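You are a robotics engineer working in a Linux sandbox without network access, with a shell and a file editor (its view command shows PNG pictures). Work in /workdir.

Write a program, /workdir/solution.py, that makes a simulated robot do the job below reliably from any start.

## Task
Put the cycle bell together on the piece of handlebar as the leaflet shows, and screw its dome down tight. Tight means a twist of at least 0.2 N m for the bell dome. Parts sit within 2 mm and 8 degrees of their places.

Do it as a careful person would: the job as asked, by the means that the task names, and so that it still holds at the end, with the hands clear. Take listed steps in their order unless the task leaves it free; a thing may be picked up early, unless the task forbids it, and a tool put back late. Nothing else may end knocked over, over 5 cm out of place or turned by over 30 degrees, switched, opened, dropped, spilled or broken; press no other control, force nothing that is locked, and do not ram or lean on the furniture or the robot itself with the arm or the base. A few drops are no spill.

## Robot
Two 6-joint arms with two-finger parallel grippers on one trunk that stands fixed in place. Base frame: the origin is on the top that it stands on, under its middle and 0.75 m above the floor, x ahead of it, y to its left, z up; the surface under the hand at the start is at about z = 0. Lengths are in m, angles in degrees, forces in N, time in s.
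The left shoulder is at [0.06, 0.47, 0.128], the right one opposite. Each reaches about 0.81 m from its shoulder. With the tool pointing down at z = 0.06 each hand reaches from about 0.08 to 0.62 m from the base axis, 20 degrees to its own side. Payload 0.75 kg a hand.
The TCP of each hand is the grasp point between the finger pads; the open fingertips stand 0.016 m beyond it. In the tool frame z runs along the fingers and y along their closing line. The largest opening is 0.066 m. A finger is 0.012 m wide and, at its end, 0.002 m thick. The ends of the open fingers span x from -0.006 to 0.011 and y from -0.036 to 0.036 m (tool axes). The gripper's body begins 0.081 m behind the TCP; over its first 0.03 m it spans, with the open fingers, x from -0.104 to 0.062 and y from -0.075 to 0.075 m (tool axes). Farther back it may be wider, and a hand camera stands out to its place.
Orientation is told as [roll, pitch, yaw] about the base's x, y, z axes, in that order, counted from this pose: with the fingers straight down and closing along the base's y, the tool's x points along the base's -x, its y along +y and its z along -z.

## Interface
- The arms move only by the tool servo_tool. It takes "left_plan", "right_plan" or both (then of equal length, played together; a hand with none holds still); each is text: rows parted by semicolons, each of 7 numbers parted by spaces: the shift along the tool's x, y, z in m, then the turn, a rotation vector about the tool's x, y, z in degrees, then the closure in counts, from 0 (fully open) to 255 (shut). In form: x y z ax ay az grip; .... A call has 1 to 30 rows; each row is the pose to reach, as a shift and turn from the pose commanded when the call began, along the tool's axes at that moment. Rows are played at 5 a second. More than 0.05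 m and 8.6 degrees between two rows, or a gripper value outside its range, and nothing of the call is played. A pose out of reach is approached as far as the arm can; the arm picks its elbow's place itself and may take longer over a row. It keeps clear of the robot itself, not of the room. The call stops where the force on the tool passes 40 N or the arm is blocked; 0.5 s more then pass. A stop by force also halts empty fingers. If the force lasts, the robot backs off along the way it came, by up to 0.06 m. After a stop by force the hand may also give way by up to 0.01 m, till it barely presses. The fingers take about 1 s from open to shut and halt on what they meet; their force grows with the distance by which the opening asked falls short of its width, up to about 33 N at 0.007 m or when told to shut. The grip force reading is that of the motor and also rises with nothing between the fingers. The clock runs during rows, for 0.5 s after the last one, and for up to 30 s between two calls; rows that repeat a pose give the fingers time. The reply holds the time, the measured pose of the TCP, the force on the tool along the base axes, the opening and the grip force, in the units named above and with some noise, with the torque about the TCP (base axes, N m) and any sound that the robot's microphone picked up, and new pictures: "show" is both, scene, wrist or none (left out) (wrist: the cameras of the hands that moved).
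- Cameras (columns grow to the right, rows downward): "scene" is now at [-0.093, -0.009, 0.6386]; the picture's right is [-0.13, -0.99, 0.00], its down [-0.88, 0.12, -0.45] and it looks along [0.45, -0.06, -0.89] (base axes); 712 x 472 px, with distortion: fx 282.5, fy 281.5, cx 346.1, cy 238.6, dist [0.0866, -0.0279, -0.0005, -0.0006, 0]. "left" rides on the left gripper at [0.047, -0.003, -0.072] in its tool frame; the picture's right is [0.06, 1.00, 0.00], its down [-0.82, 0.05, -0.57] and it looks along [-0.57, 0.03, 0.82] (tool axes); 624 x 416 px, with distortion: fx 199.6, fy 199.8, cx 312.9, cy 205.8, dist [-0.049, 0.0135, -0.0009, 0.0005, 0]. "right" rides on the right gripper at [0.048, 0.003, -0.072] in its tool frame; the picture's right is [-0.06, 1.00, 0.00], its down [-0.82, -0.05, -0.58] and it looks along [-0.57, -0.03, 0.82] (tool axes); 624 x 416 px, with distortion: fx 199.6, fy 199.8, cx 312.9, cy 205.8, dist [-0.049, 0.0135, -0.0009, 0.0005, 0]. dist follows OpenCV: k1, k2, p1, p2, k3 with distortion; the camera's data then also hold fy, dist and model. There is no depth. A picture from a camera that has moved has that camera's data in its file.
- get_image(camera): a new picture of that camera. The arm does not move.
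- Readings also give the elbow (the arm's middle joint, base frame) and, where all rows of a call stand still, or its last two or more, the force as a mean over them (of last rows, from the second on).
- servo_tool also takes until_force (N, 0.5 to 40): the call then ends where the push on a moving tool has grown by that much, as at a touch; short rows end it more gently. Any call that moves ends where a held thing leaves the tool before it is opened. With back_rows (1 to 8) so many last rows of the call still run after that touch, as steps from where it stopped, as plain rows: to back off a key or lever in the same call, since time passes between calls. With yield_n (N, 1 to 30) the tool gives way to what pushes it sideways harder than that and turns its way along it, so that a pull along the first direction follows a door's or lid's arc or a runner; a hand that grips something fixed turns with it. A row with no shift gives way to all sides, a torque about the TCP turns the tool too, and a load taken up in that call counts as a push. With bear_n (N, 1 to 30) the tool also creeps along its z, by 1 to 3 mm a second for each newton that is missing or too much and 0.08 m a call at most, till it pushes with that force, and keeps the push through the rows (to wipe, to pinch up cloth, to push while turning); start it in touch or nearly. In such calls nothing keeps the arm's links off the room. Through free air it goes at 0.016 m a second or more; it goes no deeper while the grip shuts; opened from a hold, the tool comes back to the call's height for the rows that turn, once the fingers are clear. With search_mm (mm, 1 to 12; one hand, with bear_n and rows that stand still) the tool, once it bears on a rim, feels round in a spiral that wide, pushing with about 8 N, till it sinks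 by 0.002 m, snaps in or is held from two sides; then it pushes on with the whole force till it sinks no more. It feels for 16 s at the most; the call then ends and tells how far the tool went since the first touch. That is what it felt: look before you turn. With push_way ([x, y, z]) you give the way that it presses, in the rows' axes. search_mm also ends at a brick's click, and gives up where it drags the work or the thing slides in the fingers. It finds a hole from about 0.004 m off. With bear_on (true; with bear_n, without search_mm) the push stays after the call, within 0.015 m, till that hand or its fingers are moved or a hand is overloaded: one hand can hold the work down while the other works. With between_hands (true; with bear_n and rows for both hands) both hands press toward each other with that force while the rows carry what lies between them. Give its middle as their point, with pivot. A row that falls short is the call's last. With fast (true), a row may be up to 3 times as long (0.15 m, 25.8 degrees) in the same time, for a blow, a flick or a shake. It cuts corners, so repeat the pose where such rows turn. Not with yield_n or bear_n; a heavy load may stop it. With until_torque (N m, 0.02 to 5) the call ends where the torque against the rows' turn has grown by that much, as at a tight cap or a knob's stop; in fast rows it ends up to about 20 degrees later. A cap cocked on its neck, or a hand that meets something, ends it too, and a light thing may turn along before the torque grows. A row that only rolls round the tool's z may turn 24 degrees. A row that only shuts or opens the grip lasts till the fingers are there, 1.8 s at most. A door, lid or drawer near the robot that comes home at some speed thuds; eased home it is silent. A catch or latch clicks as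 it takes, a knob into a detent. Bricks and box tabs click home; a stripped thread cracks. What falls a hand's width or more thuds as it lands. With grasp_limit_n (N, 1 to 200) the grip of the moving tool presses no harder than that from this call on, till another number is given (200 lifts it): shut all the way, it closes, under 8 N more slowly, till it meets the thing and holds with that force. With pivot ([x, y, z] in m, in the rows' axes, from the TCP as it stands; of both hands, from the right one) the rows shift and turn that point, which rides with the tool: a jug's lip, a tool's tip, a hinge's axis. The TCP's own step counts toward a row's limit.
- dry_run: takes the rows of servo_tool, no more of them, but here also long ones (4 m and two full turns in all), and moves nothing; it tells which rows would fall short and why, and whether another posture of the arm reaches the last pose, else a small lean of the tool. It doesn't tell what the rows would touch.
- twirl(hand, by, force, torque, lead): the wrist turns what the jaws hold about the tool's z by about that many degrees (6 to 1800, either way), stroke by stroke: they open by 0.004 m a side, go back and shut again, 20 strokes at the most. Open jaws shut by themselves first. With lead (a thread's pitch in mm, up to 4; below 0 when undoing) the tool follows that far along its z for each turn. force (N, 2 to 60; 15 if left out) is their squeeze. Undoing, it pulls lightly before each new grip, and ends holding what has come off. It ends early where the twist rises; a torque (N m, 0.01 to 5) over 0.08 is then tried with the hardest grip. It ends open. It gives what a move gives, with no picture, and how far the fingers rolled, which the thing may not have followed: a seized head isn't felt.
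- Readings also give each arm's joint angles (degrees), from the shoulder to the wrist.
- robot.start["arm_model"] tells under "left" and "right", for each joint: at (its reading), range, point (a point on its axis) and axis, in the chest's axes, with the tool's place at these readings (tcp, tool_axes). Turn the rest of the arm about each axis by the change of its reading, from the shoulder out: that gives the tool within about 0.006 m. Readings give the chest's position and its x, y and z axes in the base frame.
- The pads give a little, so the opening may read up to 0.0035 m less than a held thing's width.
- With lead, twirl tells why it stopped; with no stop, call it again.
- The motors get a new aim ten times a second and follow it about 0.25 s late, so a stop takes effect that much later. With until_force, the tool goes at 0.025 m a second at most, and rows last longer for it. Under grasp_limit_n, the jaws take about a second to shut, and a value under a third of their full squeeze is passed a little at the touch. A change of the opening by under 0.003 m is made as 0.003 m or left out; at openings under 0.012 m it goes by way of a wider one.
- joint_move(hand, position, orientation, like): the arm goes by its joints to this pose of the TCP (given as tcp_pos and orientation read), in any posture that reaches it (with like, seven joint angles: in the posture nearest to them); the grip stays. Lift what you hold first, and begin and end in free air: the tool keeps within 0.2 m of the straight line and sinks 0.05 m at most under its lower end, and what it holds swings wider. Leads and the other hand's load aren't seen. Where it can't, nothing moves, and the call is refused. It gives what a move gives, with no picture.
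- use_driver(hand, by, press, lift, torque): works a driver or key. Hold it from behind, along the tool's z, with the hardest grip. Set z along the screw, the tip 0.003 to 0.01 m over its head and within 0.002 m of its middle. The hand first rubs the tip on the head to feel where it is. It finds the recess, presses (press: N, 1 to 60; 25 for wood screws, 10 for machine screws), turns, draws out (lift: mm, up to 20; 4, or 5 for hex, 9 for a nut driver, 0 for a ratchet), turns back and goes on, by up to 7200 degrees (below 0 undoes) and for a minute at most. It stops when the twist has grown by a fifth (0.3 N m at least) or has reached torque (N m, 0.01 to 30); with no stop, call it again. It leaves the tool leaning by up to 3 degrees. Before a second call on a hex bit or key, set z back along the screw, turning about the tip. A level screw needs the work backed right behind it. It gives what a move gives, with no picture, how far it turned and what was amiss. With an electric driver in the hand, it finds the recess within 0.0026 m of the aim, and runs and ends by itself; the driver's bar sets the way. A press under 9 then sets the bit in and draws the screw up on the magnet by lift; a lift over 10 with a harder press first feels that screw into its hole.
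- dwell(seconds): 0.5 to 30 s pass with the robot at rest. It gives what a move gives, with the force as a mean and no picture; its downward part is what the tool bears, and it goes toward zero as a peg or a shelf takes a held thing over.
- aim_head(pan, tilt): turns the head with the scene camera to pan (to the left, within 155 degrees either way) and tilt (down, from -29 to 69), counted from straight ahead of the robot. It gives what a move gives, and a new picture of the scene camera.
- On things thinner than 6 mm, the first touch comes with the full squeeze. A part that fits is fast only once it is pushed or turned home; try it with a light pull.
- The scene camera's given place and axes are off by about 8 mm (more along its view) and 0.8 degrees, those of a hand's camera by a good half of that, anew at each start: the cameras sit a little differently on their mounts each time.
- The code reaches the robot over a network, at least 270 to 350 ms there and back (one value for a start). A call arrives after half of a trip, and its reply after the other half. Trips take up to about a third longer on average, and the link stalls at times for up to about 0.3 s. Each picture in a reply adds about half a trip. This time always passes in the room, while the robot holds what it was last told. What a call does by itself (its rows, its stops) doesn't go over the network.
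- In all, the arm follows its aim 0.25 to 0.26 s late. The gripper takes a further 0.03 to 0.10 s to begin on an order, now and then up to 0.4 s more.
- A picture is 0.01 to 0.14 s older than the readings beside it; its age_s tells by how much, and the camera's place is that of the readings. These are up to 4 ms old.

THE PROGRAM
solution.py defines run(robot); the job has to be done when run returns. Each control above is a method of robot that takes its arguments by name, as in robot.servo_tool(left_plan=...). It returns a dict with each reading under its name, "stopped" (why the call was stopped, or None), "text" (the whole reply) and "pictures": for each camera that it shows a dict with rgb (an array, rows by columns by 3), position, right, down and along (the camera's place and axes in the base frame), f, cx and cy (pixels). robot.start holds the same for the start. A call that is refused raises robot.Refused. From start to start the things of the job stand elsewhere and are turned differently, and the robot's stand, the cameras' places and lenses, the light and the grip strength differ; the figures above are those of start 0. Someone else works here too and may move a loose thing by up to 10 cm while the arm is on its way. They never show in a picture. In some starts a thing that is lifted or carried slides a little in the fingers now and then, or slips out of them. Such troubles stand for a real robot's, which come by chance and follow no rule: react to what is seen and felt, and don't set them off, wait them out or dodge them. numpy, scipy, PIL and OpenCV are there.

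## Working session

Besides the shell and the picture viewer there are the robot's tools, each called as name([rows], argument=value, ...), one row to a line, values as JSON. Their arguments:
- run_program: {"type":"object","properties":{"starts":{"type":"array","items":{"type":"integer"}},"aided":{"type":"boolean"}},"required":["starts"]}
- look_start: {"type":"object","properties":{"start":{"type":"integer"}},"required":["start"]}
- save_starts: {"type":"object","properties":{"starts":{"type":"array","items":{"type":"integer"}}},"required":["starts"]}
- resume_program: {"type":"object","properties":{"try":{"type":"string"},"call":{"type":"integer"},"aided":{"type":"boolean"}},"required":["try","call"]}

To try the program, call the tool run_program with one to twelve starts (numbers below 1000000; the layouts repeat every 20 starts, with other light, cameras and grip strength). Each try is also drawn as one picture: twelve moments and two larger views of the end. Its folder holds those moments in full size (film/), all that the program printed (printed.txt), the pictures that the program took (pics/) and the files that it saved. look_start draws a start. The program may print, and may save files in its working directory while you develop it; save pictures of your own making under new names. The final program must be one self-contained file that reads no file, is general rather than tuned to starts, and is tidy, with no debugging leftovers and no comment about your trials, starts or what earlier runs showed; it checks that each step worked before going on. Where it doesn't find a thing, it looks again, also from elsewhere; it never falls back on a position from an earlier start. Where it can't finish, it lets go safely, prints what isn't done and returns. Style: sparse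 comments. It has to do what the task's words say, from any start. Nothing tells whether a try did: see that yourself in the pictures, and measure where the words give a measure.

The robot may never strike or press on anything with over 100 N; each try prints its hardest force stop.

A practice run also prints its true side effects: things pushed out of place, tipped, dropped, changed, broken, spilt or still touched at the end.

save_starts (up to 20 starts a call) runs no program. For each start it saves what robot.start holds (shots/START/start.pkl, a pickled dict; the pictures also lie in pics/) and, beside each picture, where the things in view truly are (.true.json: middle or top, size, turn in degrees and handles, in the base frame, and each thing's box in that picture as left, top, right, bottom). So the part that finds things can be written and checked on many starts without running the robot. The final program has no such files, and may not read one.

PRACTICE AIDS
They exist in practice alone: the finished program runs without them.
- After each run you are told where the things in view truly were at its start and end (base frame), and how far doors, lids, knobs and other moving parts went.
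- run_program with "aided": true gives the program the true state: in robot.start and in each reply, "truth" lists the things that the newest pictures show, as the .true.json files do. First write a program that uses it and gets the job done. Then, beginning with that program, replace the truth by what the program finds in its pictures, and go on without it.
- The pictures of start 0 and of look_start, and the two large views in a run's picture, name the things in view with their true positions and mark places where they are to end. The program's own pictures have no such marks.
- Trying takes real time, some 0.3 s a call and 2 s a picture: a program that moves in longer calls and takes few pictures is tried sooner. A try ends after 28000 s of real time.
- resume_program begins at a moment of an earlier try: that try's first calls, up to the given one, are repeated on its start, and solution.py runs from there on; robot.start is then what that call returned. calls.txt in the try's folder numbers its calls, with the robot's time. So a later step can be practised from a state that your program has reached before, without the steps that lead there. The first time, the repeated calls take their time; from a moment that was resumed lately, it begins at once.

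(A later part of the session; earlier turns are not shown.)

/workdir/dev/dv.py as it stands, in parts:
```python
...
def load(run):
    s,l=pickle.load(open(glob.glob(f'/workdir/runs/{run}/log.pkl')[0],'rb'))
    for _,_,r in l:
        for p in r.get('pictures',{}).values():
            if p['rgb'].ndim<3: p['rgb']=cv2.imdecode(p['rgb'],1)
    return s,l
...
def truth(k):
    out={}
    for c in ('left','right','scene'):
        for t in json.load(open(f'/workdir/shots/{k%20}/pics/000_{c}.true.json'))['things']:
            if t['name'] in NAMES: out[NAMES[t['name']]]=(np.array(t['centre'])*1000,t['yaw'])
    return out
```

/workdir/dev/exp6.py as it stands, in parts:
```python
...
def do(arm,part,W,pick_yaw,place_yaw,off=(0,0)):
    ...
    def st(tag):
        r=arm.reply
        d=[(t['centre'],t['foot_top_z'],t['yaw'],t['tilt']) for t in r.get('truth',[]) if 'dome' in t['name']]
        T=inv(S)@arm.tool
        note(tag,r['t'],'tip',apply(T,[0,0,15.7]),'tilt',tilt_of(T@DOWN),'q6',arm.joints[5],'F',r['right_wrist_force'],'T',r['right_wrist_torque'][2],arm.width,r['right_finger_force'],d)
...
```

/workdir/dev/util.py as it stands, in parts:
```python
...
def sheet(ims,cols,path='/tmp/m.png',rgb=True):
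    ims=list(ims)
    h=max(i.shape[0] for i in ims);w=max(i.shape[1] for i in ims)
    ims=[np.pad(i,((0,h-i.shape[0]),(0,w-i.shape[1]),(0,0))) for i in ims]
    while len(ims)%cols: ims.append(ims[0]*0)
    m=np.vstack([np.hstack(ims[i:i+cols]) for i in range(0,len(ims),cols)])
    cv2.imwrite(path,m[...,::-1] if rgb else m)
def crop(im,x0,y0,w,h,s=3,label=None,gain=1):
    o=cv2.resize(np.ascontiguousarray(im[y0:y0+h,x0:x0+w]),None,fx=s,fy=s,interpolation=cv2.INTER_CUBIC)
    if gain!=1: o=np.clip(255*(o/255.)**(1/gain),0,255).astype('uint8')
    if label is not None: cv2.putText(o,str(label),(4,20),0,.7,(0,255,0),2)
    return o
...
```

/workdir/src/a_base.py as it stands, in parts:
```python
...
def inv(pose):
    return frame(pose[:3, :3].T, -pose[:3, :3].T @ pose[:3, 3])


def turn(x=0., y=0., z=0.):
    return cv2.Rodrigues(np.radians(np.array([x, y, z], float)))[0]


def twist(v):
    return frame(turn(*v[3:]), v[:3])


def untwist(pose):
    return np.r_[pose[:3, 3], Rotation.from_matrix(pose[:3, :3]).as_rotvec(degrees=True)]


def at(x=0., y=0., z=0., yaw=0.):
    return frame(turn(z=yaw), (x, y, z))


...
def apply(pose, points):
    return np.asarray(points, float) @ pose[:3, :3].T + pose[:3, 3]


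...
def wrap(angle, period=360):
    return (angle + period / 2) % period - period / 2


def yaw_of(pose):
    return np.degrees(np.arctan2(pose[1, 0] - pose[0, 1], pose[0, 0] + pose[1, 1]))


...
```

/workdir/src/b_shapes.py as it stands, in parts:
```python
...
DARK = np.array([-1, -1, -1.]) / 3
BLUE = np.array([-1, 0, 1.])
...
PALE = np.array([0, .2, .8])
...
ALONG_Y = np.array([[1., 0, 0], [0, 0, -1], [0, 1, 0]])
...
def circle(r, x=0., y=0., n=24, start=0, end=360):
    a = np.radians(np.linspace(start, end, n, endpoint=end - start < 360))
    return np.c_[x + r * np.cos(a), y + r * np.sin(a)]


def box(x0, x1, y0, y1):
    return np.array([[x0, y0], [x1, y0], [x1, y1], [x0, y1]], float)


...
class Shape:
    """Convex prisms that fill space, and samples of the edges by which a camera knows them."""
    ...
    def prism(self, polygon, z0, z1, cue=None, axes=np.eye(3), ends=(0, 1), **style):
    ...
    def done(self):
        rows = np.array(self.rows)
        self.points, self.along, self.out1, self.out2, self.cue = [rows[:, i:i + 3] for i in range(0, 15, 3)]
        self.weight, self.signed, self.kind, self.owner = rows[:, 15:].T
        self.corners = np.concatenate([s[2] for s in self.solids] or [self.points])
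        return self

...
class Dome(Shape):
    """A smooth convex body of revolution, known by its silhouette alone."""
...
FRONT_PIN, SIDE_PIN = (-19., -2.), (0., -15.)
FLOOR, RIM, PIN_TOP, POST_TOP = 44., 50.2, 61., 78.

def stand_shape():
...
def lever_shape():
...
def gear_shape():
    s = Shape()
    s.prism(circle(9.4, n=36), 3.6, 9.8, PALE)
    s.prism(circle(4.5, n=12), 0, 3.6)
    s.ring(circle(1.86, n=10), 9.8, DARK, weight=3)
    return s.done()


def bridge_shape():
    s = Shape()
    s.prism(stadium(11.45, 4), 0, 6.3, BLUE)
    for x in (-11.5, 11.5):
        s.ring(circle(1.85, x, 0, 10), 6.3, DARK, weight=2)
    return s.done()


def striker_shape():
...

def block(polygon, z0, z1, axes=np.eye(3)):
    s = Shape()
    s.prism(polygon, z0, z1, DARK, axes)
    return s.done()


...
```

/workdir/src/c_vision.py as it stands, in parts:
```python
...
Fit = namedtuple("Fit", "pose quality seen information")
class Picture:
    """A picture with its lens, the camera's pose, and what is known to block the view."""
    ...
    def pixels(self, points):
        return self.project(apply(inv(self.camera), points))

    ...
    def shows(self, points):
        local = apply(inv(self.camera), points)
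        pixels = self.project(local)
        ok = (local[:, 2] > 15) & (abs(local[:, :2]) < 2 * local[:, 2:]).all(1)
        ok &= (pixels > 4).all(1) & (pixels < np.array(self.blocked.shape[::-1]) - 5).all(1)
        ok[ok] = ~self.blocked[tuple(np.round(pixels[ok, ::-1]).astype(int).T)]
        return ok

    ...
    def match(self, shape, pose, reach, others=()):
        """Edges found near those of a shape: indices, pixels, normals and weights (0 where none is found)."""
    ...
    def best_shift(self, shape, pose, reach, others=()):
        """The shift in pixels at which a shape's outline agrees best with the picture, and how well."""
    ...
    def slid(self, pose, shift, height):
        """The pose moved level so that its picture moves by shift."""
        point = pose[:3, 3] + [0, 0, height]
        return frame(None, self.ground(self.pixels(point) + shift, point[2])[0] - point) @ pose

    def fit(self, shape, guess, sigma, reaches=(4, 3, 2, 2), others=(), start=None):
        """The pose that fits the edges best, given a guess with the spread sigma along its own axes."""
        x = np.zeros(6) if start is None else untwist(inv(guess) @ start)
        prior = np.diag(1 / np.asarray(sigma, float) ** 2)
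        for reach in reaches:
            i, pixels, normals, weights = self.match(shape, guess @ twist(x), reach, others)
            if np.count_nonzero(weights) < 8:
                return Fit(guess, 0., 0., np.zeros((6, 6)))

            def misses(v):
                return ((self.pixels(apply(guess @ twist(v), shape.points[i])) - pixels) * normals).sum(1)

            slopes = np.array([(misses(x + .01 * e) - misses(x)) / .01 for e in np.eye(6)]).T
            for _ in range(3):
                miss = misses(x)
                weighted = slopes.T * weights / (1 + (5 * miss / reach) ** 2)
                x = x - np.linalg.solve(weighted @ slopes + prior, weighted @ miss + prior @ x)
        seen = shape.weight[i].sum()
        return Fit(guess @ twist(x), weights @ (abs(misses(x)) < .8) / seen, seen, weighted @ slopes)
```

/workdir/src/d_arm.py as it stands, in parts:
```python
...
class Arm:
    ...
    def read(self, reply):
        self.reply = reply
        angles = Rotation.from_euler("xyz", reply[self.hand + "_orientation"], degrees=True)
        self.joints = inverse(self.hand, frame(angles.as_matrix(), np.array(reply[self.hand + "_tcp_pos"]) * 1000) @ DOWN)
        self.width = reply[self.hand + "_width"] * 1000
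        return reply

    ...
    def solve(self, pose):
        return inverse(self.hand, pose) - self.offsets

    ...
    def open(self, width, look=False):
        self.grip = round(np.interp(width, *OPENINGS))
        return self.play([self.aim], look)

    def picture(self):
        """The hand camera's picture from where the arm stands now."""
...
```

resume_program(try="009_start18", call=99, aided=true)

```text
start 18: the program ran to its end; ended at 383 s after 61 calls; force stops 0; side effects: none; picture: runs/013_start18/film.png
truly, at the start (base frame, m): red thumb lever middle [0.346, -0.049, 0.008], turned 93.0 degrees; cream gear wheel middle [0.237, -0.126, 0.005], turned 178.0 degrees; blue gear bridge middle [0.214, -0.076, 0.003], turned -42.0 degrees; bell striker middle [0.166, 0.066, 0.011], turned 144.0 degrees; bell dome middle [0.092, -0.154, 0.015], turned 158.0 degrees; striker rest middle [0.235, -0.18, 0.01], turned -90.0 degrees; bell leaflet middle [0.499, 0.048, 0.133], turned -95.0 degrees
truly, at the end (base frame, m): red thumb lever middle [0.251, 0.026, 0.054], turned -80.0 degrees; bell dome middle [0.275, 0.03, 0.068], turned 88.0 degrees; bell leaflet middle [0.499, 0.048, 0.133], turned -95.0 degrees; striker rest middle [0.235, -0.18, 0.01], turned -90.0 degrees; scrap tray middle [0.27, 0.57, 0.013], turned -90.0 degrees; cracked seal middle [0.365, 0.64, 0.007], turned -90.0 degrees; new seal middle [0.18, 0.65, 0.007], turned -90.0 degrees
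calls 160 pics 88 t 382.5 cpu 4
```

```bash
cd /workdir && grep -c DIFFERS runs/013_start18/notes.txt; grep -A100 'start 265' runs/013_start18/notes.txt | cut -c1-210
```

```text
0
[99] start 265.40 tip [ 2.38  0.04 61.43] tilt 1.18 q6 69.47 F [-1.5, -4.8, 7.2] T 0.02 57.80 31.80 [([0.275, 0.03, 0.07], [0.055, 0.084], 71.0, 0)]
[100] relaxed 270.00 tip [ 2.22  0.23 62.23] tilt 0.98 q6 69.49 F [-3.2, -6.6, -2.0] T -0.02 57.80 31.30 [([0.275, 0.03, 0.071], [0.056, 0.085], 71.0, 0)]
[101] open 271.40 tip [ 3.09 -0.16 62.53] tilt 1.18 q6 69.40 F [-0.4, 0.1, -0.5] T 0.04 66.00 0.10 [([0.275, 0.03, 0.07], [0.055, 0.084], 71.0, 0)]
[103]   rolled 275.10 tip [ 3.3   0.18 62.63] tilt 1.26 q6 -89.29 F [-0.4, -2.7, -1.3] T 0.00 66.00 0.10 [([0.275, 0.03, 0.07], [0.055, 0.084], 100.0, 0)]
[104]   rolled 276.50 tip [ 2.86  0.26 62.93] tilt 1.14 q6 -149.39 F [-1.3, -0.7, -0.8] T 0.01 66.00 0.10 [([0.275, 0.03, 0.07], [0.055, 0.084], 100.0, 0)]
[105]   align 278.60 tip [-0.96  0.86 61.52] tilt 0.23 q6 -149.83 F [-0.5, -2.2, 1.1] T -0.05 66.00 0.10 [([0.275, 0.03, 0.07], [0.055, 0.084], 100.0, 0)]
[106]   align 280.10 tip [-0.17  0.06 61.42] tilt 0.12 q6 -149.99 F [-0.3, -0.6, -0.1] T -0.05 66.00 0.10 [([0.275, 0.03, 0.07], [0.055, 0.084], 100.0, 0)]
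[108] shut 282.90 tip [-0.38 -0.27 61.43] tilt 0.16 q6 -150.01 F [1.4, 3.3, 0.5] T 0.03 58.30 12.80 [([0.275, 0.03, 0.07], [0.055, 0.085], 99.0, 0)]
[110]   rolled 288.20 tip [-0.88 -1.01 57.23] tilt 0.22 q6 14.28 F [-0.4, 1.2, 4.9] T 0.08 57.80 14.40 [([0.275, 0.03, 0.07], [0.055, 0.084], -67.0, 0)]
[111]   rolled 292.10 tip [-0.88  0.76 57.22] tilt 0.25 q6 149.92 F [0.1, 0.0, 0.3] T 0.03 57.80 14.90 [([0.275, 0.03, 0.069], [0.055, 0.084], 157.0, 0)]
[113] open 294.90 tip [-1.11  0.96 60.62] tilt 0.25 q6 150.11 F [-0.1, 0.1, 0.1] T 0.01 66.00 0.00 [([0.275, 0.03, 0.069], [0.055, 0.084], 157.0, 0)]
[115]   rolled 298.50 tip [-0.83  1.21 62.01] tilt 0.37 q6 0.65 F [1.9, 3.3, 0.8] T 0.01 66.00 0.10 [([0.275, 0.03, 0.069], [0.055, 0.084], 157.0, 0)]
[116]   rolled 301.10 tip [-0.73  1.3  61.21] tilt 0.33 q6 -149.35 F [1.5, 5.6, 1.1] T 0.01 66.00 0.10 [([0.275, 0.03, 0.069], [0.055, 0.084], 157.0, 0)]
[117]   align 302.80 tip [-0.53 -0.86 61.64] tilt 0.27 q6 -149.70 F [-2.1, -4.5, -1.9] T 0.00 66.00 0.10 [([0.275, 0.03, 0.069], [0.055, 0.084], 157.0, 0)]
[119] shut 305.70 tip [-0.95 -0.75 60.54] tilt 0.21 q6 -149.70 F [0.6, 1.8, -0.6] T -0.03 58.70 12.80 [([0.275, 0.03, 0.069], [0.055, 0.084], 157.0, 0)]
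[121]   rolled 311.10 tip [-1.95 -1.62 55.94] tilt 0.30 q6 19.81 F [-4.4, -9.1, -0.7] T 0.07 57.10 12.80 [([0.275, 0.03, 0.069], [0.054, 0.083], -4.0, 0)]
[122]   rolled 314.80 tip [-0.65  1.83 55.81] tilt 0.57 q6 149.72 F [2.9, 5.6, 0.7] T 0.07 57.10 12.80 [([0.275, 0.03, 0.069], [0.054, 0.083], -134.0, 0)]
[124] open 317.50 tip [-0.79  1.95 55.9 ] tilt 0.60 q6 149.87 F [-1.3, -2.5, -0.7] T 0.00 66.00 0.10 [([0.275, 0.03, 0.069], [0.054, 0.083], -134.0, 0)]
[126]   rolled 321.00 tip [-0.69  2.17 57.  ] tilt 0.65 q6 -9.05 F [1.2, 1.9, 0.5] T 0.00 66.00 0.00 [([0.275, 0.03, 0.069], [0.054, 0.083], -134.0, 0)]
[127]   rolled 323.30 tip [-0.73  2.91 56.29] tilt 0.79 q6 -149.26 F [0.5, 3.0, 0.3] T 0.01 66.00 0.10 [([0.275, 0.03, 0.069], [0.054, 0.083], -134.0, 0)]
[128]   align 326.20 tip [ 0.35 -0.66 61.33] tilt 0.10 q6 -149.85 F [-1.7, -4.4, -3.0] T -0.03 66.00 0.10 [([0.275, 0.03, 0.069], [0.054, 0.083], -134.0, 0)]
[130] shut 329.00 tip [-0.07  0.2  61.52] tilt 0.24 q6 -149.81 F [0.1, 1.6, -0.8] T -0.02 58.00 12.40 [([0.275, 0.03, 0.069], [0.054, 0.083], -134.0, 0)]
[132]   rolled 334.40 tip [-0.73 -0.82 58.12] tilt 0.30 q6 19.60 F [-2.6, -5.9, 0.0] T 0.07 57.40 14.20 [([0.275, 0.03, 0.068], [0.054, 0.083], 53.0, 0)]
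[133]   rolled 338.10 tip [-0.76  0.75 57.91] tilt 0.57 q6 149.87 F [0.6, 1.5, 5.2] T 0.03 57.40 14.10 [([0.275, 0.03, 0.068], [0.053, 0.082], -77.0, 0)]
[135] open 340.80 tip [-1.29  0.1  58.22] tilt 0.45 q6 150.04 F [-2.5, -5.0, -1.7] T 0.03 66.00 0.00 [([0.275, 0.03, 0.068], [0.053, 0.082], -78.0, 0)]
[137]   rolled 344.40 tip [-1.7  -0.55 58.62] tilt 0.38 q6 0.61 F [-2.7, -4.1, -0.6] T -0.03 66.00 0.10 [([0.275, 0.03, 0.068], [0.053, 0.082], -78.0, 0)]
[138]   rolled 346.90 tip [-1.12  1.4  60.4 ] tilt 0.74 q6 -149.37 F [1.7, 3.0, 1.1] T 0.03 66.00 0.00 [([0.275, 0.03, 0.068], [0.053, 0.082], -78.0, 0)]
[139]   align 348.60 tip [-0.9  -0.55 60.34] tilt 0.30 q6 -149.77 F [-4.0, -6.9, -0.4] T -0.04 66.00 0.10 [([0.275, 0.03, 0.068], [0.053, 0.082], -78.0, 0)]
[141] shut 351.40 tip [-0.08  0.23 63.83] tilt 0.10 q6 -149.67 F [-1.8, -2.0, 1.3] T 0.00 58.50 12.20 [([0.275, 0.03, 0.068], [0.053, 0.082], -78.0, 0)]
[143]   rolled 356.70 tip [-0.68 -0.43 59.33] tilt 0.20 q6 19.85 F [-1.2, -3.9, 0.3] T 0.05 58.70 12.80 [([0.275, 0.03, 0.068], [0.053, 0.082], 115.0, 0)]
[144] STOPPED stopped in row 5 (right hand): the torque grew by the amount asked; the commanded pose is now the measured one
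[144] stopped 358.80 tip [ 0.13  0.25 58.72] tilt 0.06 q6 55.72 F [-1.6, -4.1, 0.0] T -0.36 57.40 13.20 [([0.275, 0.03, 0.068], [0.053, 0.082], 90.0, 0)]
[145] more 360.30 tip [ 0.24  0.16 58.72] tilt 0.06 q6 55.61 F [-1.5, -2.9, 0.8] T -0.27 57.30 13.20 [([0.275, 0.03, 0.068], [0.053, 0.082], 90.0, 0)]
[146] more 361.70 tip [ 0.24  0.16 58.72] tilt 0.06 q6 55.61 F [-1.7, -3.8, -1.9] T -0.17 57.30 12.70 [([0.275, 0.03, 0.068], [0.053, 0.082], 90.0, 0)]
[147] more 363.00 tip [ 0.23  0.26 58.72] tilt 0.06 q6 55.61 F [-2.3, -4.1, 0.2] T -0.04 57.30 12.80 [([0.275, 0.03, 0.068], [0.053, 0.082], 90.0, 0)]
[148] more 364.40 tip [ 0.23  0.26 58.72] tilt 0.06 q6 55.61 F [-0.7, -3.6, -0.6] T 0.13 57.30 12.80 [([0.275, 0.03, 0.068], [0.053, 0.082], 90.0, 0)]
[149] more 365.60 tip [ 0.23  0.26 58.72] tilt 0.06 q6 55.61 F [-1.6, -1.6, 1.4] T 0.22 57.30 12.50 [([0.275, 0.03, 0.068], [0.053, 0.082], 90.0, 0)]
[150] more 367.10 tip [ 0.24  0.16 58.72] tilt 0.06 q6 55.81 F [-0.5, -0.9, -0.5] T 0.32 57.30 12.20 [([0.275, 0.03, 0.068], [0.053, 0.082], 90.0, 0)]
[151] more 368.60 tip [ 0.24  0.16 58.72] tilt 0.06 q6 56.21 F [0.4, -2.7, 0.5] T 0.34 57.30 12.80 [([0.275, 0.03, 0.068], [0.053, 0.082], 90.0, 0)]
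[152] more 369.80 tip [ 0.34  0.16 58.72] tilt 0.06 q6 56.71 F [0.1, -0.8, 0.8] T 0.34 57.30 13.00 [([0.275, 0.03, 0.068], [0.053, 0.082], 90.0, 0)]
[153] more 371.00 tip [ 0.44  0.16 58.72] tilt 0.06 q6 57.10 F [-0.3, -2.2, -2.0] T 0.35 57.30 13.00 [([0.275, 0.03, 0.068], [0.053, 0.082], 90.0, 0)]
[154] more 372.50 tip [ 0.41  0.16 58.72] tilt 0.09 q6 57.46 F [-0.3, -1.3, -0.1] T 0.38 57.30 13.10 [([0.275, 0.03, 0.068], [0.053, 0.082], 90.0, 0)]
[155] more 373.70 tip [ 0.42  0.16 58.72] tilt 0.09 q6 57.76 F [-0.4, 0.1, -0.1] T 0.34 57.30 13.30 [([0.275, 0.03, 0.068], [0.053, 0.082], 89.0, 0)]
[156] more 375.00 tip [ 0.52  0.16 58.62] tilt 0.08 q6 58.76 F [3.2, 4.6, 6.5] T 0.38 57.40 13.10 [([0.275, 0.03, 0.068], [0.053, 0.082], 89.0, 0)]
[157] more 376.30 tip [ 0.52  0.16 58.62] tilt 0.07 q6 59.06 F [2.6, 4.8, 4.8] T 0.40 57.30 13.00 [([0.275, 0.03, 0.068], [0.053, 0.082], 89.0, 0)]
[158] more 377.70 tip [ 0.53  0.06 58.62] tilt 0.07 q6 59.46 F [2.5, 4.9, 4.5] T 0.39 57.30 12.70 [([0.275, 0.03, 0.068], [0.053, 0.082], 88.0, 0)]
[160]   sight [ 0.22 -0.18 -0.15  0.02  0.06  0.07] 0.45 311.51
[160]   RESULT [-0.53 -0.01 54.14] [-0.26 -0.55 -0.  ] 0.93
[160] [[-0.07 -0.81  0.24  0.49 -0.26 -0.17]
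 [ 0.15  0.98  0.12  0.17  0.09  0.18]]
```

```bash
cd /workdir && cat >> dev/dv.py <<'E'
def scene_of(k):
    s,l=load('01[12]_start%d'%(20+k))
    return Picture([r for _,_,r in l if 'scene' in r.get('pictures',{})][-1]['pictures']['scene'])
def true_poses(k):
    t=truth(k); out={}
    for n,(c,y) in t.items(): out[n]=at(c[0],c[1],0,y)
    if 'lever' in out: out['lever']=out['lever']@at(0,5,0,84.4)
    return out
E
python3 - <<'E'
exec(open('/workdir/dev/dv.py').read())
ims=[]
for k in range(20):
    p=scene_of(k); t=true_poses(k)
    print(k,' '.join('%s(%d,%d,%d)'%(n[:3],t[n][0,3],t[n][1,3],yaw_of(t[n])) for n in ('lever','gear','bridge','striker','dome','rest','leaflet') if n in t))
    for n in ('lever','gear','bridge','striker','dome','rest'):
        if n not in t: ims.append(np.zeros((120,120,3),'uint8')); continue
        u=p.pixels(t[n][:3,3]+[0,0,8]).astype(int)
        ims.append(crop(p.rgb.astype('uint8'),u[0]-20,u[1]-20,40,40,3,k if n=='lever' else None))
sheet(ims,12)
E
```

```text
0 lev(385,181,-90) gea(201,150,69) bri(416,-118,-88) str(354,-156,-21) dom(306,148,-46) res(335,-230,-90) lea(644,-34,-92)
1 lev(505,-45,86) gea(320,238,69) bri(446,26,-48) str(495,73,44) dom(277,-63,-24) res(335,-180,-90) lea(646,118,-91)
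2 lev(180,74,-142) gea(404,88,-111) bri(253,-100,-110) str(344,172,21) dom(331,-267,38) res(285,-180,-90) lea(531,69,-91)
3 lev(261,119,-80) gea(311,85,-25) bri(193,-28,-32) str(213,-149,-153) dom(123,-173,127) res(235,-230,-90) lea(520,-78,-89)
4 lev(269,91,147) gea(481,-18,25) bri(441,-83,-78) str(485,83,26) dom(214,-71,37) res(335,-180,-90) lea(644,5,-90)
5 lev(407,63,79) gea(240,69,-100) bri(362,-57,-71) str(423,-75,-3) dom(134,86,-131) res(285,-180,-90) lea(566,-61,-91)
6 lev(358,-86,80) gea(149,75,-156) bri(358,-215,-75) str(87,-58,-83) dom(347,-306,-140) res(235,-280,-90) lea(533,-51,-87)
7 lev(450,244,-78) gea(256,140,74) bri(462,-124,-80) str(391,-257,-129) dom(276,-29,-173) res(335,-180,-90) lea(629,-27,-93)
8 lev(253,17,-160) gea(475,-19,-16) bri(324,11,-93) str(477,25,-151) dom(385,163,-40) res(335,-180,-90) lea(637,-6,-88)
9 lev(448,130,133) gea(464,-70,-43) bri(338,-165,-62) str(276,14,-61) dom(216,-76,40) res(335,-230,-90) lea(639,-20,-90)
10 lev(184,-143,125) gea(275,183,-119) bri(242,-107,-71) str(284,-38,38) dom(15,-151,100) res(185,-230,-90) lea(449,-11,-90)
11 lev(265,231,22) gea(211,-118,39) bri(285,-17,-107) str(172,95,82) dom(21,147,39) res(185,-180,-90) lea(463,69,-94)
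12 lev(210,-29,175) gea(390,-5,101) bri(267,-139,-63) str(395,-84,-66) dom(402,90,-25) res(285,-230,-90) lea(589,-20,-90)
13 lev(155,102,-137) gea(444,-174,77) bri(389,30,-108) str(417,165,-159) dom(255,-43,49) res(285,-180,-90) lea(591,36,-88)
14 lev(203,95,154) gea(259,-54,-124) bri(365,-125,-66) str(277,80,-119) dom(438,-51,-29) res(285,-280,-90) lea(589,-70,-90)
15 lev(192,238,175) gea(376,108,-125) bri(302,-82,-52) str(237,-66,-18) dom(205,65,-12) res(285,-180,-90) lea(529,94,-89)
16 lev(510,-69,24) gea(369,156,-79) bri(300,-229,-44) str(168,-172,10) dom(143,-60,23) res(335,-330,-90) lea(649,-205,-90)
17 lev(291,56,129) gea(402,64,-6) bri(380,-158,-61) str(310,123,-73) dom(265,-42,156) res(335,-230,-90) lea(595,-141,-102)
18 lev(341,-49,177) gea(237,-126,178) bri(214,-76,-42) str(166,66,144) dom(92,-154,158) res(235,-180,-90) lea(499,48,-95)
19 lev(320,213,23) gea(63,82,-28) bri(217,-94,-45) str(370,-141,34) dom(164,213,149) res(185,-180,-90) lea(467,108,-91)
```

View /tmp/m.png

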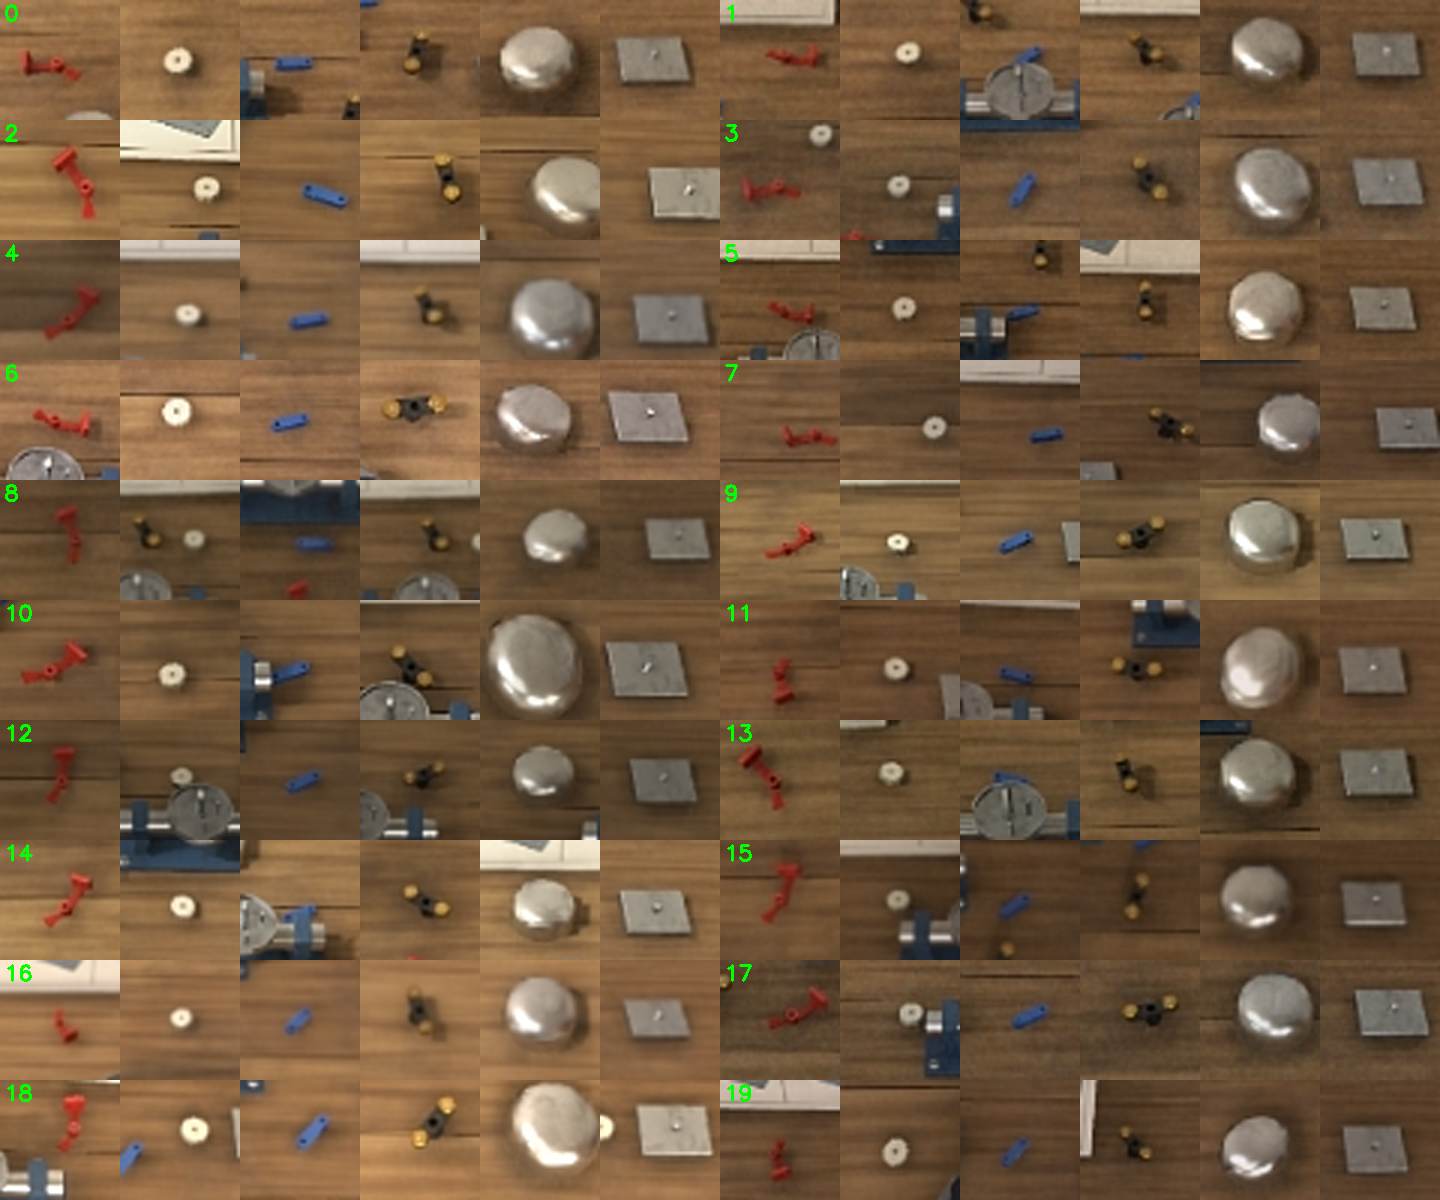

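```bash
cd /workdir && cat > /tmp/f.py <<'E'
exec(open('/workdir/dev/dv.py').read())
def feats(p):
    g=np.mgrid[-60:720:2,-480:480:2].reshape(2,-1).T.astype(float); P=np.c_[g,np.full(len(g),5.)]
    ok=p.shows(P).reshape(390,480); px=p.pixels(P).reshape(390,480,2).astype('float32')
    v=np.log(np.maximum(cv2.remap(p.rgb,px,None,cv2.INTER_CUBIC),0)+6)
    warm=ok&(v[...,0]-v[...,2]>.5)&(v[...,0]-v[...,1]<.7)
    d=v-np.median(v[warm],0)
    return d.mean(2),d[...,0]-d[...,1],d[...,2]-(d[...,0]+d[...,1])/2,ok,np.median(v[warm],0)
ims=[]
for k in (4,8,15,2,12,16):
    p=scene_of(k); L,R,B,ok,w=feats(p); print(k,np.exp(w))
    for m,s in ((L,1),(R,.6),(B,1)):
        ims.append(cv2.applyColorMap(np.clip(128+m/s*127,0,255).astype('uint8')*ok,cv2.COLORMAP_TURBO)[::-1,::-1,::-1][40:360,60:420])
sheet(ims[:12],3)
E
python3 /tmp/f.py
```

```text
4 [132.94 102.91  72.5 ]
8 [110.26  84.88  56.83]
15 [95.68 70.63 46.59]
2 [152.95 115.97  74.65]
12 [104.85  80.7   53.63]
16 [159.11 118.57  79.96]
```

View /tmp/m.png

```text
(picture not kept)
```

```bash
cd /workdir && python3 - <<'E'
s=open('src/b_shapes.py').read()
s=s.replace("FLOOR, RIM, PIN_TOP, POST_TOP = 44., 50.2, 61., 78.","FLOOR, RIM, PIN_TOP, POST_TOP = 46., 50.2, 63., 78.")
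a=s.index("def block(")
s=s[:a]+'''def rest_shape():
    s = Shape(2.)
    s.prism(box(-25, 25, -20, 20), 0, 4, BLUE + PALE / 2)
    s.prism(circle(3, n=8), 4, 19)
    return s.done()


def block(polygon, z0, z1, axes=np.eye(3)):
    s = Shape(50.)
    s.prism(polygon, z0, z1, DARK, axes)
    return s.done()


STAND = stand_shape()
MAST = block(circle(55, n=12), 0, 700)
SHOULDER = block(circle(125, n=12), 0, 100)
# The leaflet leans back from its front edge, which runs along y through the origin.
LEAFLET = block(np.array([[0, 0], [200, 0], [155, 268]]), -215, 215, ALONG_Y)

# A way to hold a part. yaw: the tool's turn on it; depth: the fingertips' height on it;
# width: its size between the fingers; cost: how poor a choice it is.
Grip = namedtuple("Grip", "yaw depth width cost")
# colour, radius: the blob that it makes in a picture; period: the turn after which it looks the same (0: round);
# goal: its pose on the stand; entry: the height above that at which it meets its pin.
Part = namedtuple("Part", "name shape colour radius period goal entry grips", defaults=(None, 0, ()))
LEVER = Part("thumb lever", lever_shape(), "red", 12, 360, at(*FRONT_PIN, FLOOR, -5.8), PIN_TOP - FLOOR,
             [Grip(a + b, 5, 8.7, abs(b) / 15) for a in (0, 180) for b in (-45, -30, -15, 0, 15, 30, 45)])
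GEAR = Part("gear wheel", gear_shape(), "pale", 9, 0, at(*SIDE_PIN, FLOOR), PIN_TOP - FLOOR, [Grip(0, 5, 18, 0)])
BRIDGE = Part("gear bridge", bridge_shape(), "blue", 8, 180, at(-9.5, -8.5, 56.2, -34.4), PIN_TOP - 56.2,
              [Grip(a + b, 1.5, width, cost) for a in (0, 180) for b, width, cost in ((90, 31, 0), (0, 8, 1))])
STRIKER = Part("striker", striker_shape(), "brass", 14, 180, at(0, 0, 49, 90), POST_TOP - 49,
               [Grip(a + b, 13.5, width, cost) for a in (0, 180) for b, width, cost in ((0, 11.5, 0), (90, 41, .5))])
DOME = Part("dome", Dome(), "pale", 29, 0, at(0, 0, 55.3), 6, [Grip(0, 5, 58.6, 0)])
REST = Part("striker rest", rest_shape(), "pale", 24, 180)
PARTS = LEVER, GEAR, BRIDGE, STRIKER, DOME


'''
open('src/b_shapes.py','w').write(s)
s=open('src/c_vision.py').read()
a=s.index("    def fit(self")
s=s[:a]+'''    def fit(self, shape, guess, sigma, reaches=(4, 3, 2, 2), others=(), start=None, axes=None):
        """The pose that fits the edges best, given a guess with the spread sigma along its own or the given axes."""
        axes = guess if axes is None else axes
        local = inv(axes) @ guess
        x = np.zeros(6) if start is None else untwist(inv(axes) @ start @ inv(local))
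        prior = np.diag(1 / np.asarray(sigma, float) ** 2)
        for reach in reaches:
            i, pixels, normals, weights = self.match(shape, axes @ twist(x) @ local, reach, others)
            if np.count_nonzero(weights) < 8:
                return Fit(guess, 0., 0., np.zeros((6, 6)))

            def misses(v):
                return ((self.pixels(apply(axes @ twist(v) @ local, shape.points[i])) - pixels) * normals).sum(1)

            slopes = np.array([(misses(x + .01 * e) - misses(x)) / .01 for e in np.eye(6)]).T
            for _ in range(3):
                miss = misses(x)
                weighted = slopes.T * weights / (1 + (5 * miss / reach) ** 2)
                x = x - np.linalg.solve(weighted @ slopes + prior, weighted @ miss + prior @ x)
        seen = shape.weight[i].sum()
        return Fit(axes @ twist(x) @ local, weights @ (abs(misses(x)) < .8) / seen, seen, weighted @ slopes)


'''
open('src/c_vision.py','w').write(s)
E
cat > src/c_wfind.py <<'E'
# ---------------------------------------------------------------- finding things

CELL = 2.
GRID = np.moveaxis(np.mgrid[-80:720:CELL, -440:440:CELL], 0, -1)
ROBOT = [(MAST, at()), (SHOULDER, at(60, 470)), (SHOULDER, at(60, -470))]


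def ramp(v, low, high):
    return np.clip((v - low) / (high - low), 0, 1).astype(np.float32)


def cells(points):
    return np.round((points[..., 1::-1] - GRID[0, 0, ::-1]) / CELL).astype(np.int32)


def average(values, polygon, yaw=0.):
    """The mean of a map over a polygon laid on each of its cells."""
    corners = (polygon @ turn(z=yaw)[:2, :2].T)[:, ::-1] / CELL
    r = int(abs(corners).max()) + 1
    kernel = cv2.fillPoly(np.zeros((2 * r + 1, 2 * r + 1), np.float32), [np.round(corners + r).astype(np.int32)], 1)
    return cv2.filter2D(values, -1, kernel / kernel.sum(), borderType=cv2.BORDER_CONSTANT)


class TopView:
    """A picture laid flat at the height z, as maps of how each place differs in colour from the wood."""

    def __init__(self, picture, z=0.):
        self.picture, self.z, self.eye = picture, z, picture.camera[:3, 3]
        points = np.dstack([GRID, np.full(GRID.shape[:2], z)])
        self.free = picture.shows(points.reshape(-1, 3)).reshape(GRID.shape[:2])
        self.free &= np.linalg.norm(points - self.eye, axis=2) < 3 * (self.eye[2] - z)
        logs = np.log(cv2.remap(picture.rgb, picture.pixels(points).astype(np.float32), None, cv2.INTER_LINEAR) + 6)
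        self.hide(ROBOT)
        warm = self.free & (logs[..., 0] - logs[..., 2] > .5) & (logs[..., 0] - logs[..., 1] < .6)
        logs -= np.median(logs[warm], 0) if warm.sum() > 500 else np.log([130, 98, 65])
        light, red, blue = logs.mean(2), logs[..., 0] - logs[..., 1], logs @ [-.5, -.5, 1]
        around = cv2.medianBlur(np.uint8(255 * ramp(light, -2, 2)), 41) / 255 * 4 - 2
        self.maps = {"red": ramp(red, .2, .55), "blue": ramp(blue, .6, .9),
                     "pale": ramp(blue, .12, .28) * ramp(-blue, -.85, -.6) * ramp(light, -.6, -.2),
                     "white": ramp(blue, .12, .28) * ramp(light, 0, .4),
                     "wood": ramp(-np.hypot(red, blue), -.22, -.1),
                     "dark": ramp(around - light, .3, .8) * ramp(-red, -.15, -.03),
                     "brass": ramp(-blue, .05, .2) * ramp(-red, -.2, -.1) * ramp(light - around, -.5, -.1)}

    def hide(self, things, margin=3):
        mask = np.zeros(self.free.shape, np.uint8)
        for shape, pose in things:
            for _, _, corners in shape.solids:
                view = apply(pose, corners) - self.eye
                shadow = self.eye + view * np.minimum((self.z - self.eye[2]) / np.minimum(view[:, 2:], -1e-3), 8)
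                hull = cv2.convexHull(cells(shadow))
                cv2.polylines(cv2.fillConvexPoly(mask, hull, 1), [hull], True, 1, margin)
        self.free &= mask == 0

    def __getitem__(self, colour):
        return self.maps[colour] * self.free

    def peaks(self, score, least, apart, most):
        score, found = score * self.free, []
        while len(found) < most and score.max() > least:
            found.append((GRID[np.unravel_index(score.argmax(), score.shape)], score.max()))
            score[np.linalg.norm(GRID - found[-1][0], axis=2) < apart] = 0
        return found

    def leaflet(self):
        """The leaflet's front edge: a long white band with wood before it."""
        found = []
        for yaw in range(-30, 31, 2):
            white = average(self["white"], box(2, 16, -210, 210), yaw)
            score = white - average(self["white"], box(-16, -2, -210, 210), yaw) + white * average(self["wood"], box(-40, -4, -210, 210), yaw)
            found += [(value, at(*spot, 0, yaw)) for spot, value in self.peaks(score, .8, 0, 1)]
        return max(found, key=lambda f: f[0])[1] if found else None

    def stand(self):
        fits = []
        for spot, _ in self.peaks(average(self["blue"], box(-28, 28, -72, 72)), .15, 80, 2):
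            fits.append(search(self.picture, STAND, [at(*spot, 0, yaw) for yaw in range(-40, 41, 5)], 36))
        return max(fits, key=lambda f: f.quality, default=None)

    def spots(self, part):
        """Places where the colours suit a part, with how well they do."""
        inside = average(self[part.colour], circle(part.radius))
        if part is STRIKER:
            inside = 4 * np.sqrt(abs(average(self["brass"], circle(20)) * average(self["dark"], circle(10))))
        elif part.colour == "pale":
            wider = average(self["pale"], circle(part.radius * 1.5))
            inside = inside * 1.8 - wider * 1.8
        return self.peaks(inside, .1, 1.5 * part.radius + 10, 4)


def search(picture, shape, guesses, spread, others=(), sigma=(15, 15, .3, .1, .1, 10)):
    """The best fit of a shape that lies within spread of one of several guesses."""
    middle = shape.corners.mean(0)
    distance = np.linalg.norm(apply(guesses[0], middle) - picture.camera[:3, 3])
    reach = int(np.clip(spread * picture.focal[0] / distance, 3, 30))
    tried = sorted([(*picture.best_shift(shape, guess, reach, others), guess) for guess in guesses], key=lambda t: -t[1])
    starts = [picture.slid(guess, shift, middle[2]) for shift, _, guess in tried[:3]]
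    return max([picture.fit(shape, start, sigma, (3, 2, 2, 2), others) for start in starts], key=lambda f: f.quality)


def find(view, part, others):
    """Fits of a part at the places that have its colours, the likeliest first."""
    found = []
    middle = at(*-part.shape.corners.mean(0)[:2])
    for spot, colour in view.spots(part):
        guesses = [at(*spot, 0, yaw) @ middle for yaw in range(0, part.period or 1, 12)]
        fit = search(view.picture, part.shape, guesses, 14, others, (15, 15, .3, .1, .1, 10 if part.period else .01))
        found.append((fit, colour))
    return sorted(found, key=lambda f: -f[0].quality * min(1, f[1] + .5))


E
cat > /tmp/f.py <<'E'
exec(open('/workdir/dev/dv.py').read())
import time
P=dict(lever=LEVER,gear=GEAR,bridge=BRIDGE,striker=STRIKER,dome=DOME,rest=REST)
for k in range(20):
    t0=time.time()
    p=scene_of(k); t=true_poses(k); v=TopView(p); L=v.leaflet(); v.hide([(LEAFLET,L)],7); S=v.stand()
    sx=t['rest'][0,3]+40; d=np.array([sx-S.pose[0,3],0]); 
    v=TopView(p,6); O=[(LEAFLET,L),(STAND,S.pose)]; v.hide(O[:1],9); v.hide(O[1:],1)
    F={n:find(v,q,O) for n,q in P.items()}
    d=np.median([t[n][:2,3]-F[n][0][0].pose[:2,3] for n in P if F[n]],0)
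    Lt=t['leaflet']@at(0,-96,0,90)
    s='%2d st(%d,%d,%.0f)%.2f lf%s '%(k,*(S.pose[:2,3]+d),yaw_of(S.pose),S.quality,np.round(untwist(inv(Lt)@at(*d)@L)[[0,1,5]]).astype(int).tolist())
    for n,q in P.items():
        s+='|%s'%n[:3]
        for i,(f,c) in enumerate(F[n][:2]):
            e=np.linalg.norm(f.pose[:2,3]+d-t[n][:2,3]); ye=wrap(yaw_of(f.pose)-yaw_of(t[n]),q.period or 1e-6)
            s+=' %s%d/%d'%(('%d,%d:'%(e,ye) if e<25 else 'X') if i==0 else ('!' if e<25 else 'x'),f.quality*100,c*100)
    print(s)
print(time.time()-t0)
E
python3 /tmp/f.py
```

```text
Traceback (most recent call last):
  File "/tmp/f.py", line 6, in <module>
    p=scene_of(k); t=true_poses(k); v=TopView(p); L=v.leaflet(); v.hide([(LEAFLET,L)],7); S=v.stand()
                                                                 ~~~~~~^^^^^^^^^^^^^^^^^
  File "/workdir/src/c_wfind.py", line 49, in hide
    view = apply(pose, corners) - self.eye
           ~~~~~^^^^^^^^^^^^^^^
  File "/workdir/src/a_base.py", line 46, in apply
    return np.asarray(points, float) @ pose[:3, :3].T + pose[:3, 3]
                                       ~~~~^^^^^^^^
TypeError: 'NoneType' object is not subscriptable
```

```bash
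cd /workdir && cat > /tmp/g.py <<'E'
exec(open('/workdir/dev/dv.py').read())
ims=[]
for k in map(int,sys.argv[1:]):
    v=TopView(scene_of(k),6)
    f=lambda *c:(np.dstack([v[x] for x in c])*255).astype('uint8')[::-1,::-1][30:370,30:410]
    ims+=[f('red','pale','blue'),f('brass','dark','white'),f('wood','wood','wood')]
sheet(ims,3)
E
python3 /tmp/g.py 0 4 16
```

```text
(no output)
```

View /tmp/m.png

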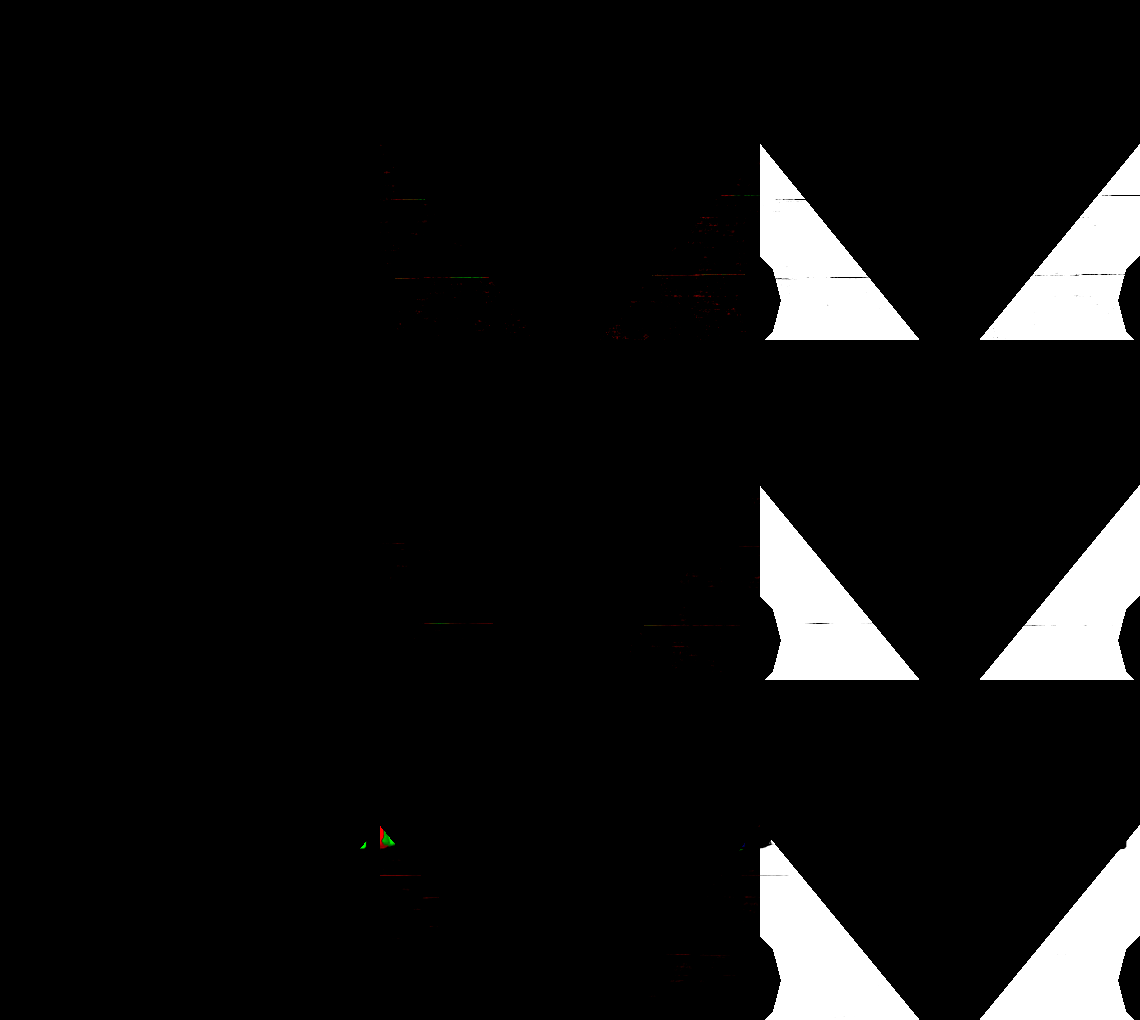

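```bash
cd /workdir && python3 - <<'E'
exec(open('/workdir/dev/dv.py').read())
ims=[]
for run in ('006_start18','006_start8','009_start18'):
    s,l=load(run)
    for _,_,r in l:
        for c,d in r.get('pictures',{}).items():
            if c=='scene': continue
            p=Picture(d)
            if p.shows(np.array([[0,0,0.],[0,0,100.]])).all(): ims.append((run,p))
print(len(ims))
out=[]
for run,p in ims[::max(1,len(ims)//3)][:3]:
    im=p.rgb.astype('uint8').copy()
    for z in range(0,300,50):
        u=p.pixels(np.array([0,0,z*1.])); cv2.circle(im,tuple(u.astype(int).tolist()),2,(0,255,0),-1)
    out.append(im); print(run,p.camera[:3,3])
f=cv2.imread('runs/013_start18/film/05_'+[x for x in __import__('os').listdir('runs/013_start18/film') if x.startswith('05_')][0][3:])[...,::-1]
out.append(cv2.resize(f,(624,416)))
sheet(out,2)
E
```

```text
5
006_start18 [  76.5 -229.3   99. ]Traceback (most recent call last):
  File "<stdin>", line 15, in <module>
cv2.error: OpenCV(4.12.0) :-1: error: (-5:Bad argument) in function 'circle'
> Overload resolution failed:
>  - Can't parse 'center'. Sequence item with index 0 has a wrong type
>  - Can't parse 'center'. Sequence item with index 0 has a wrong type
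```

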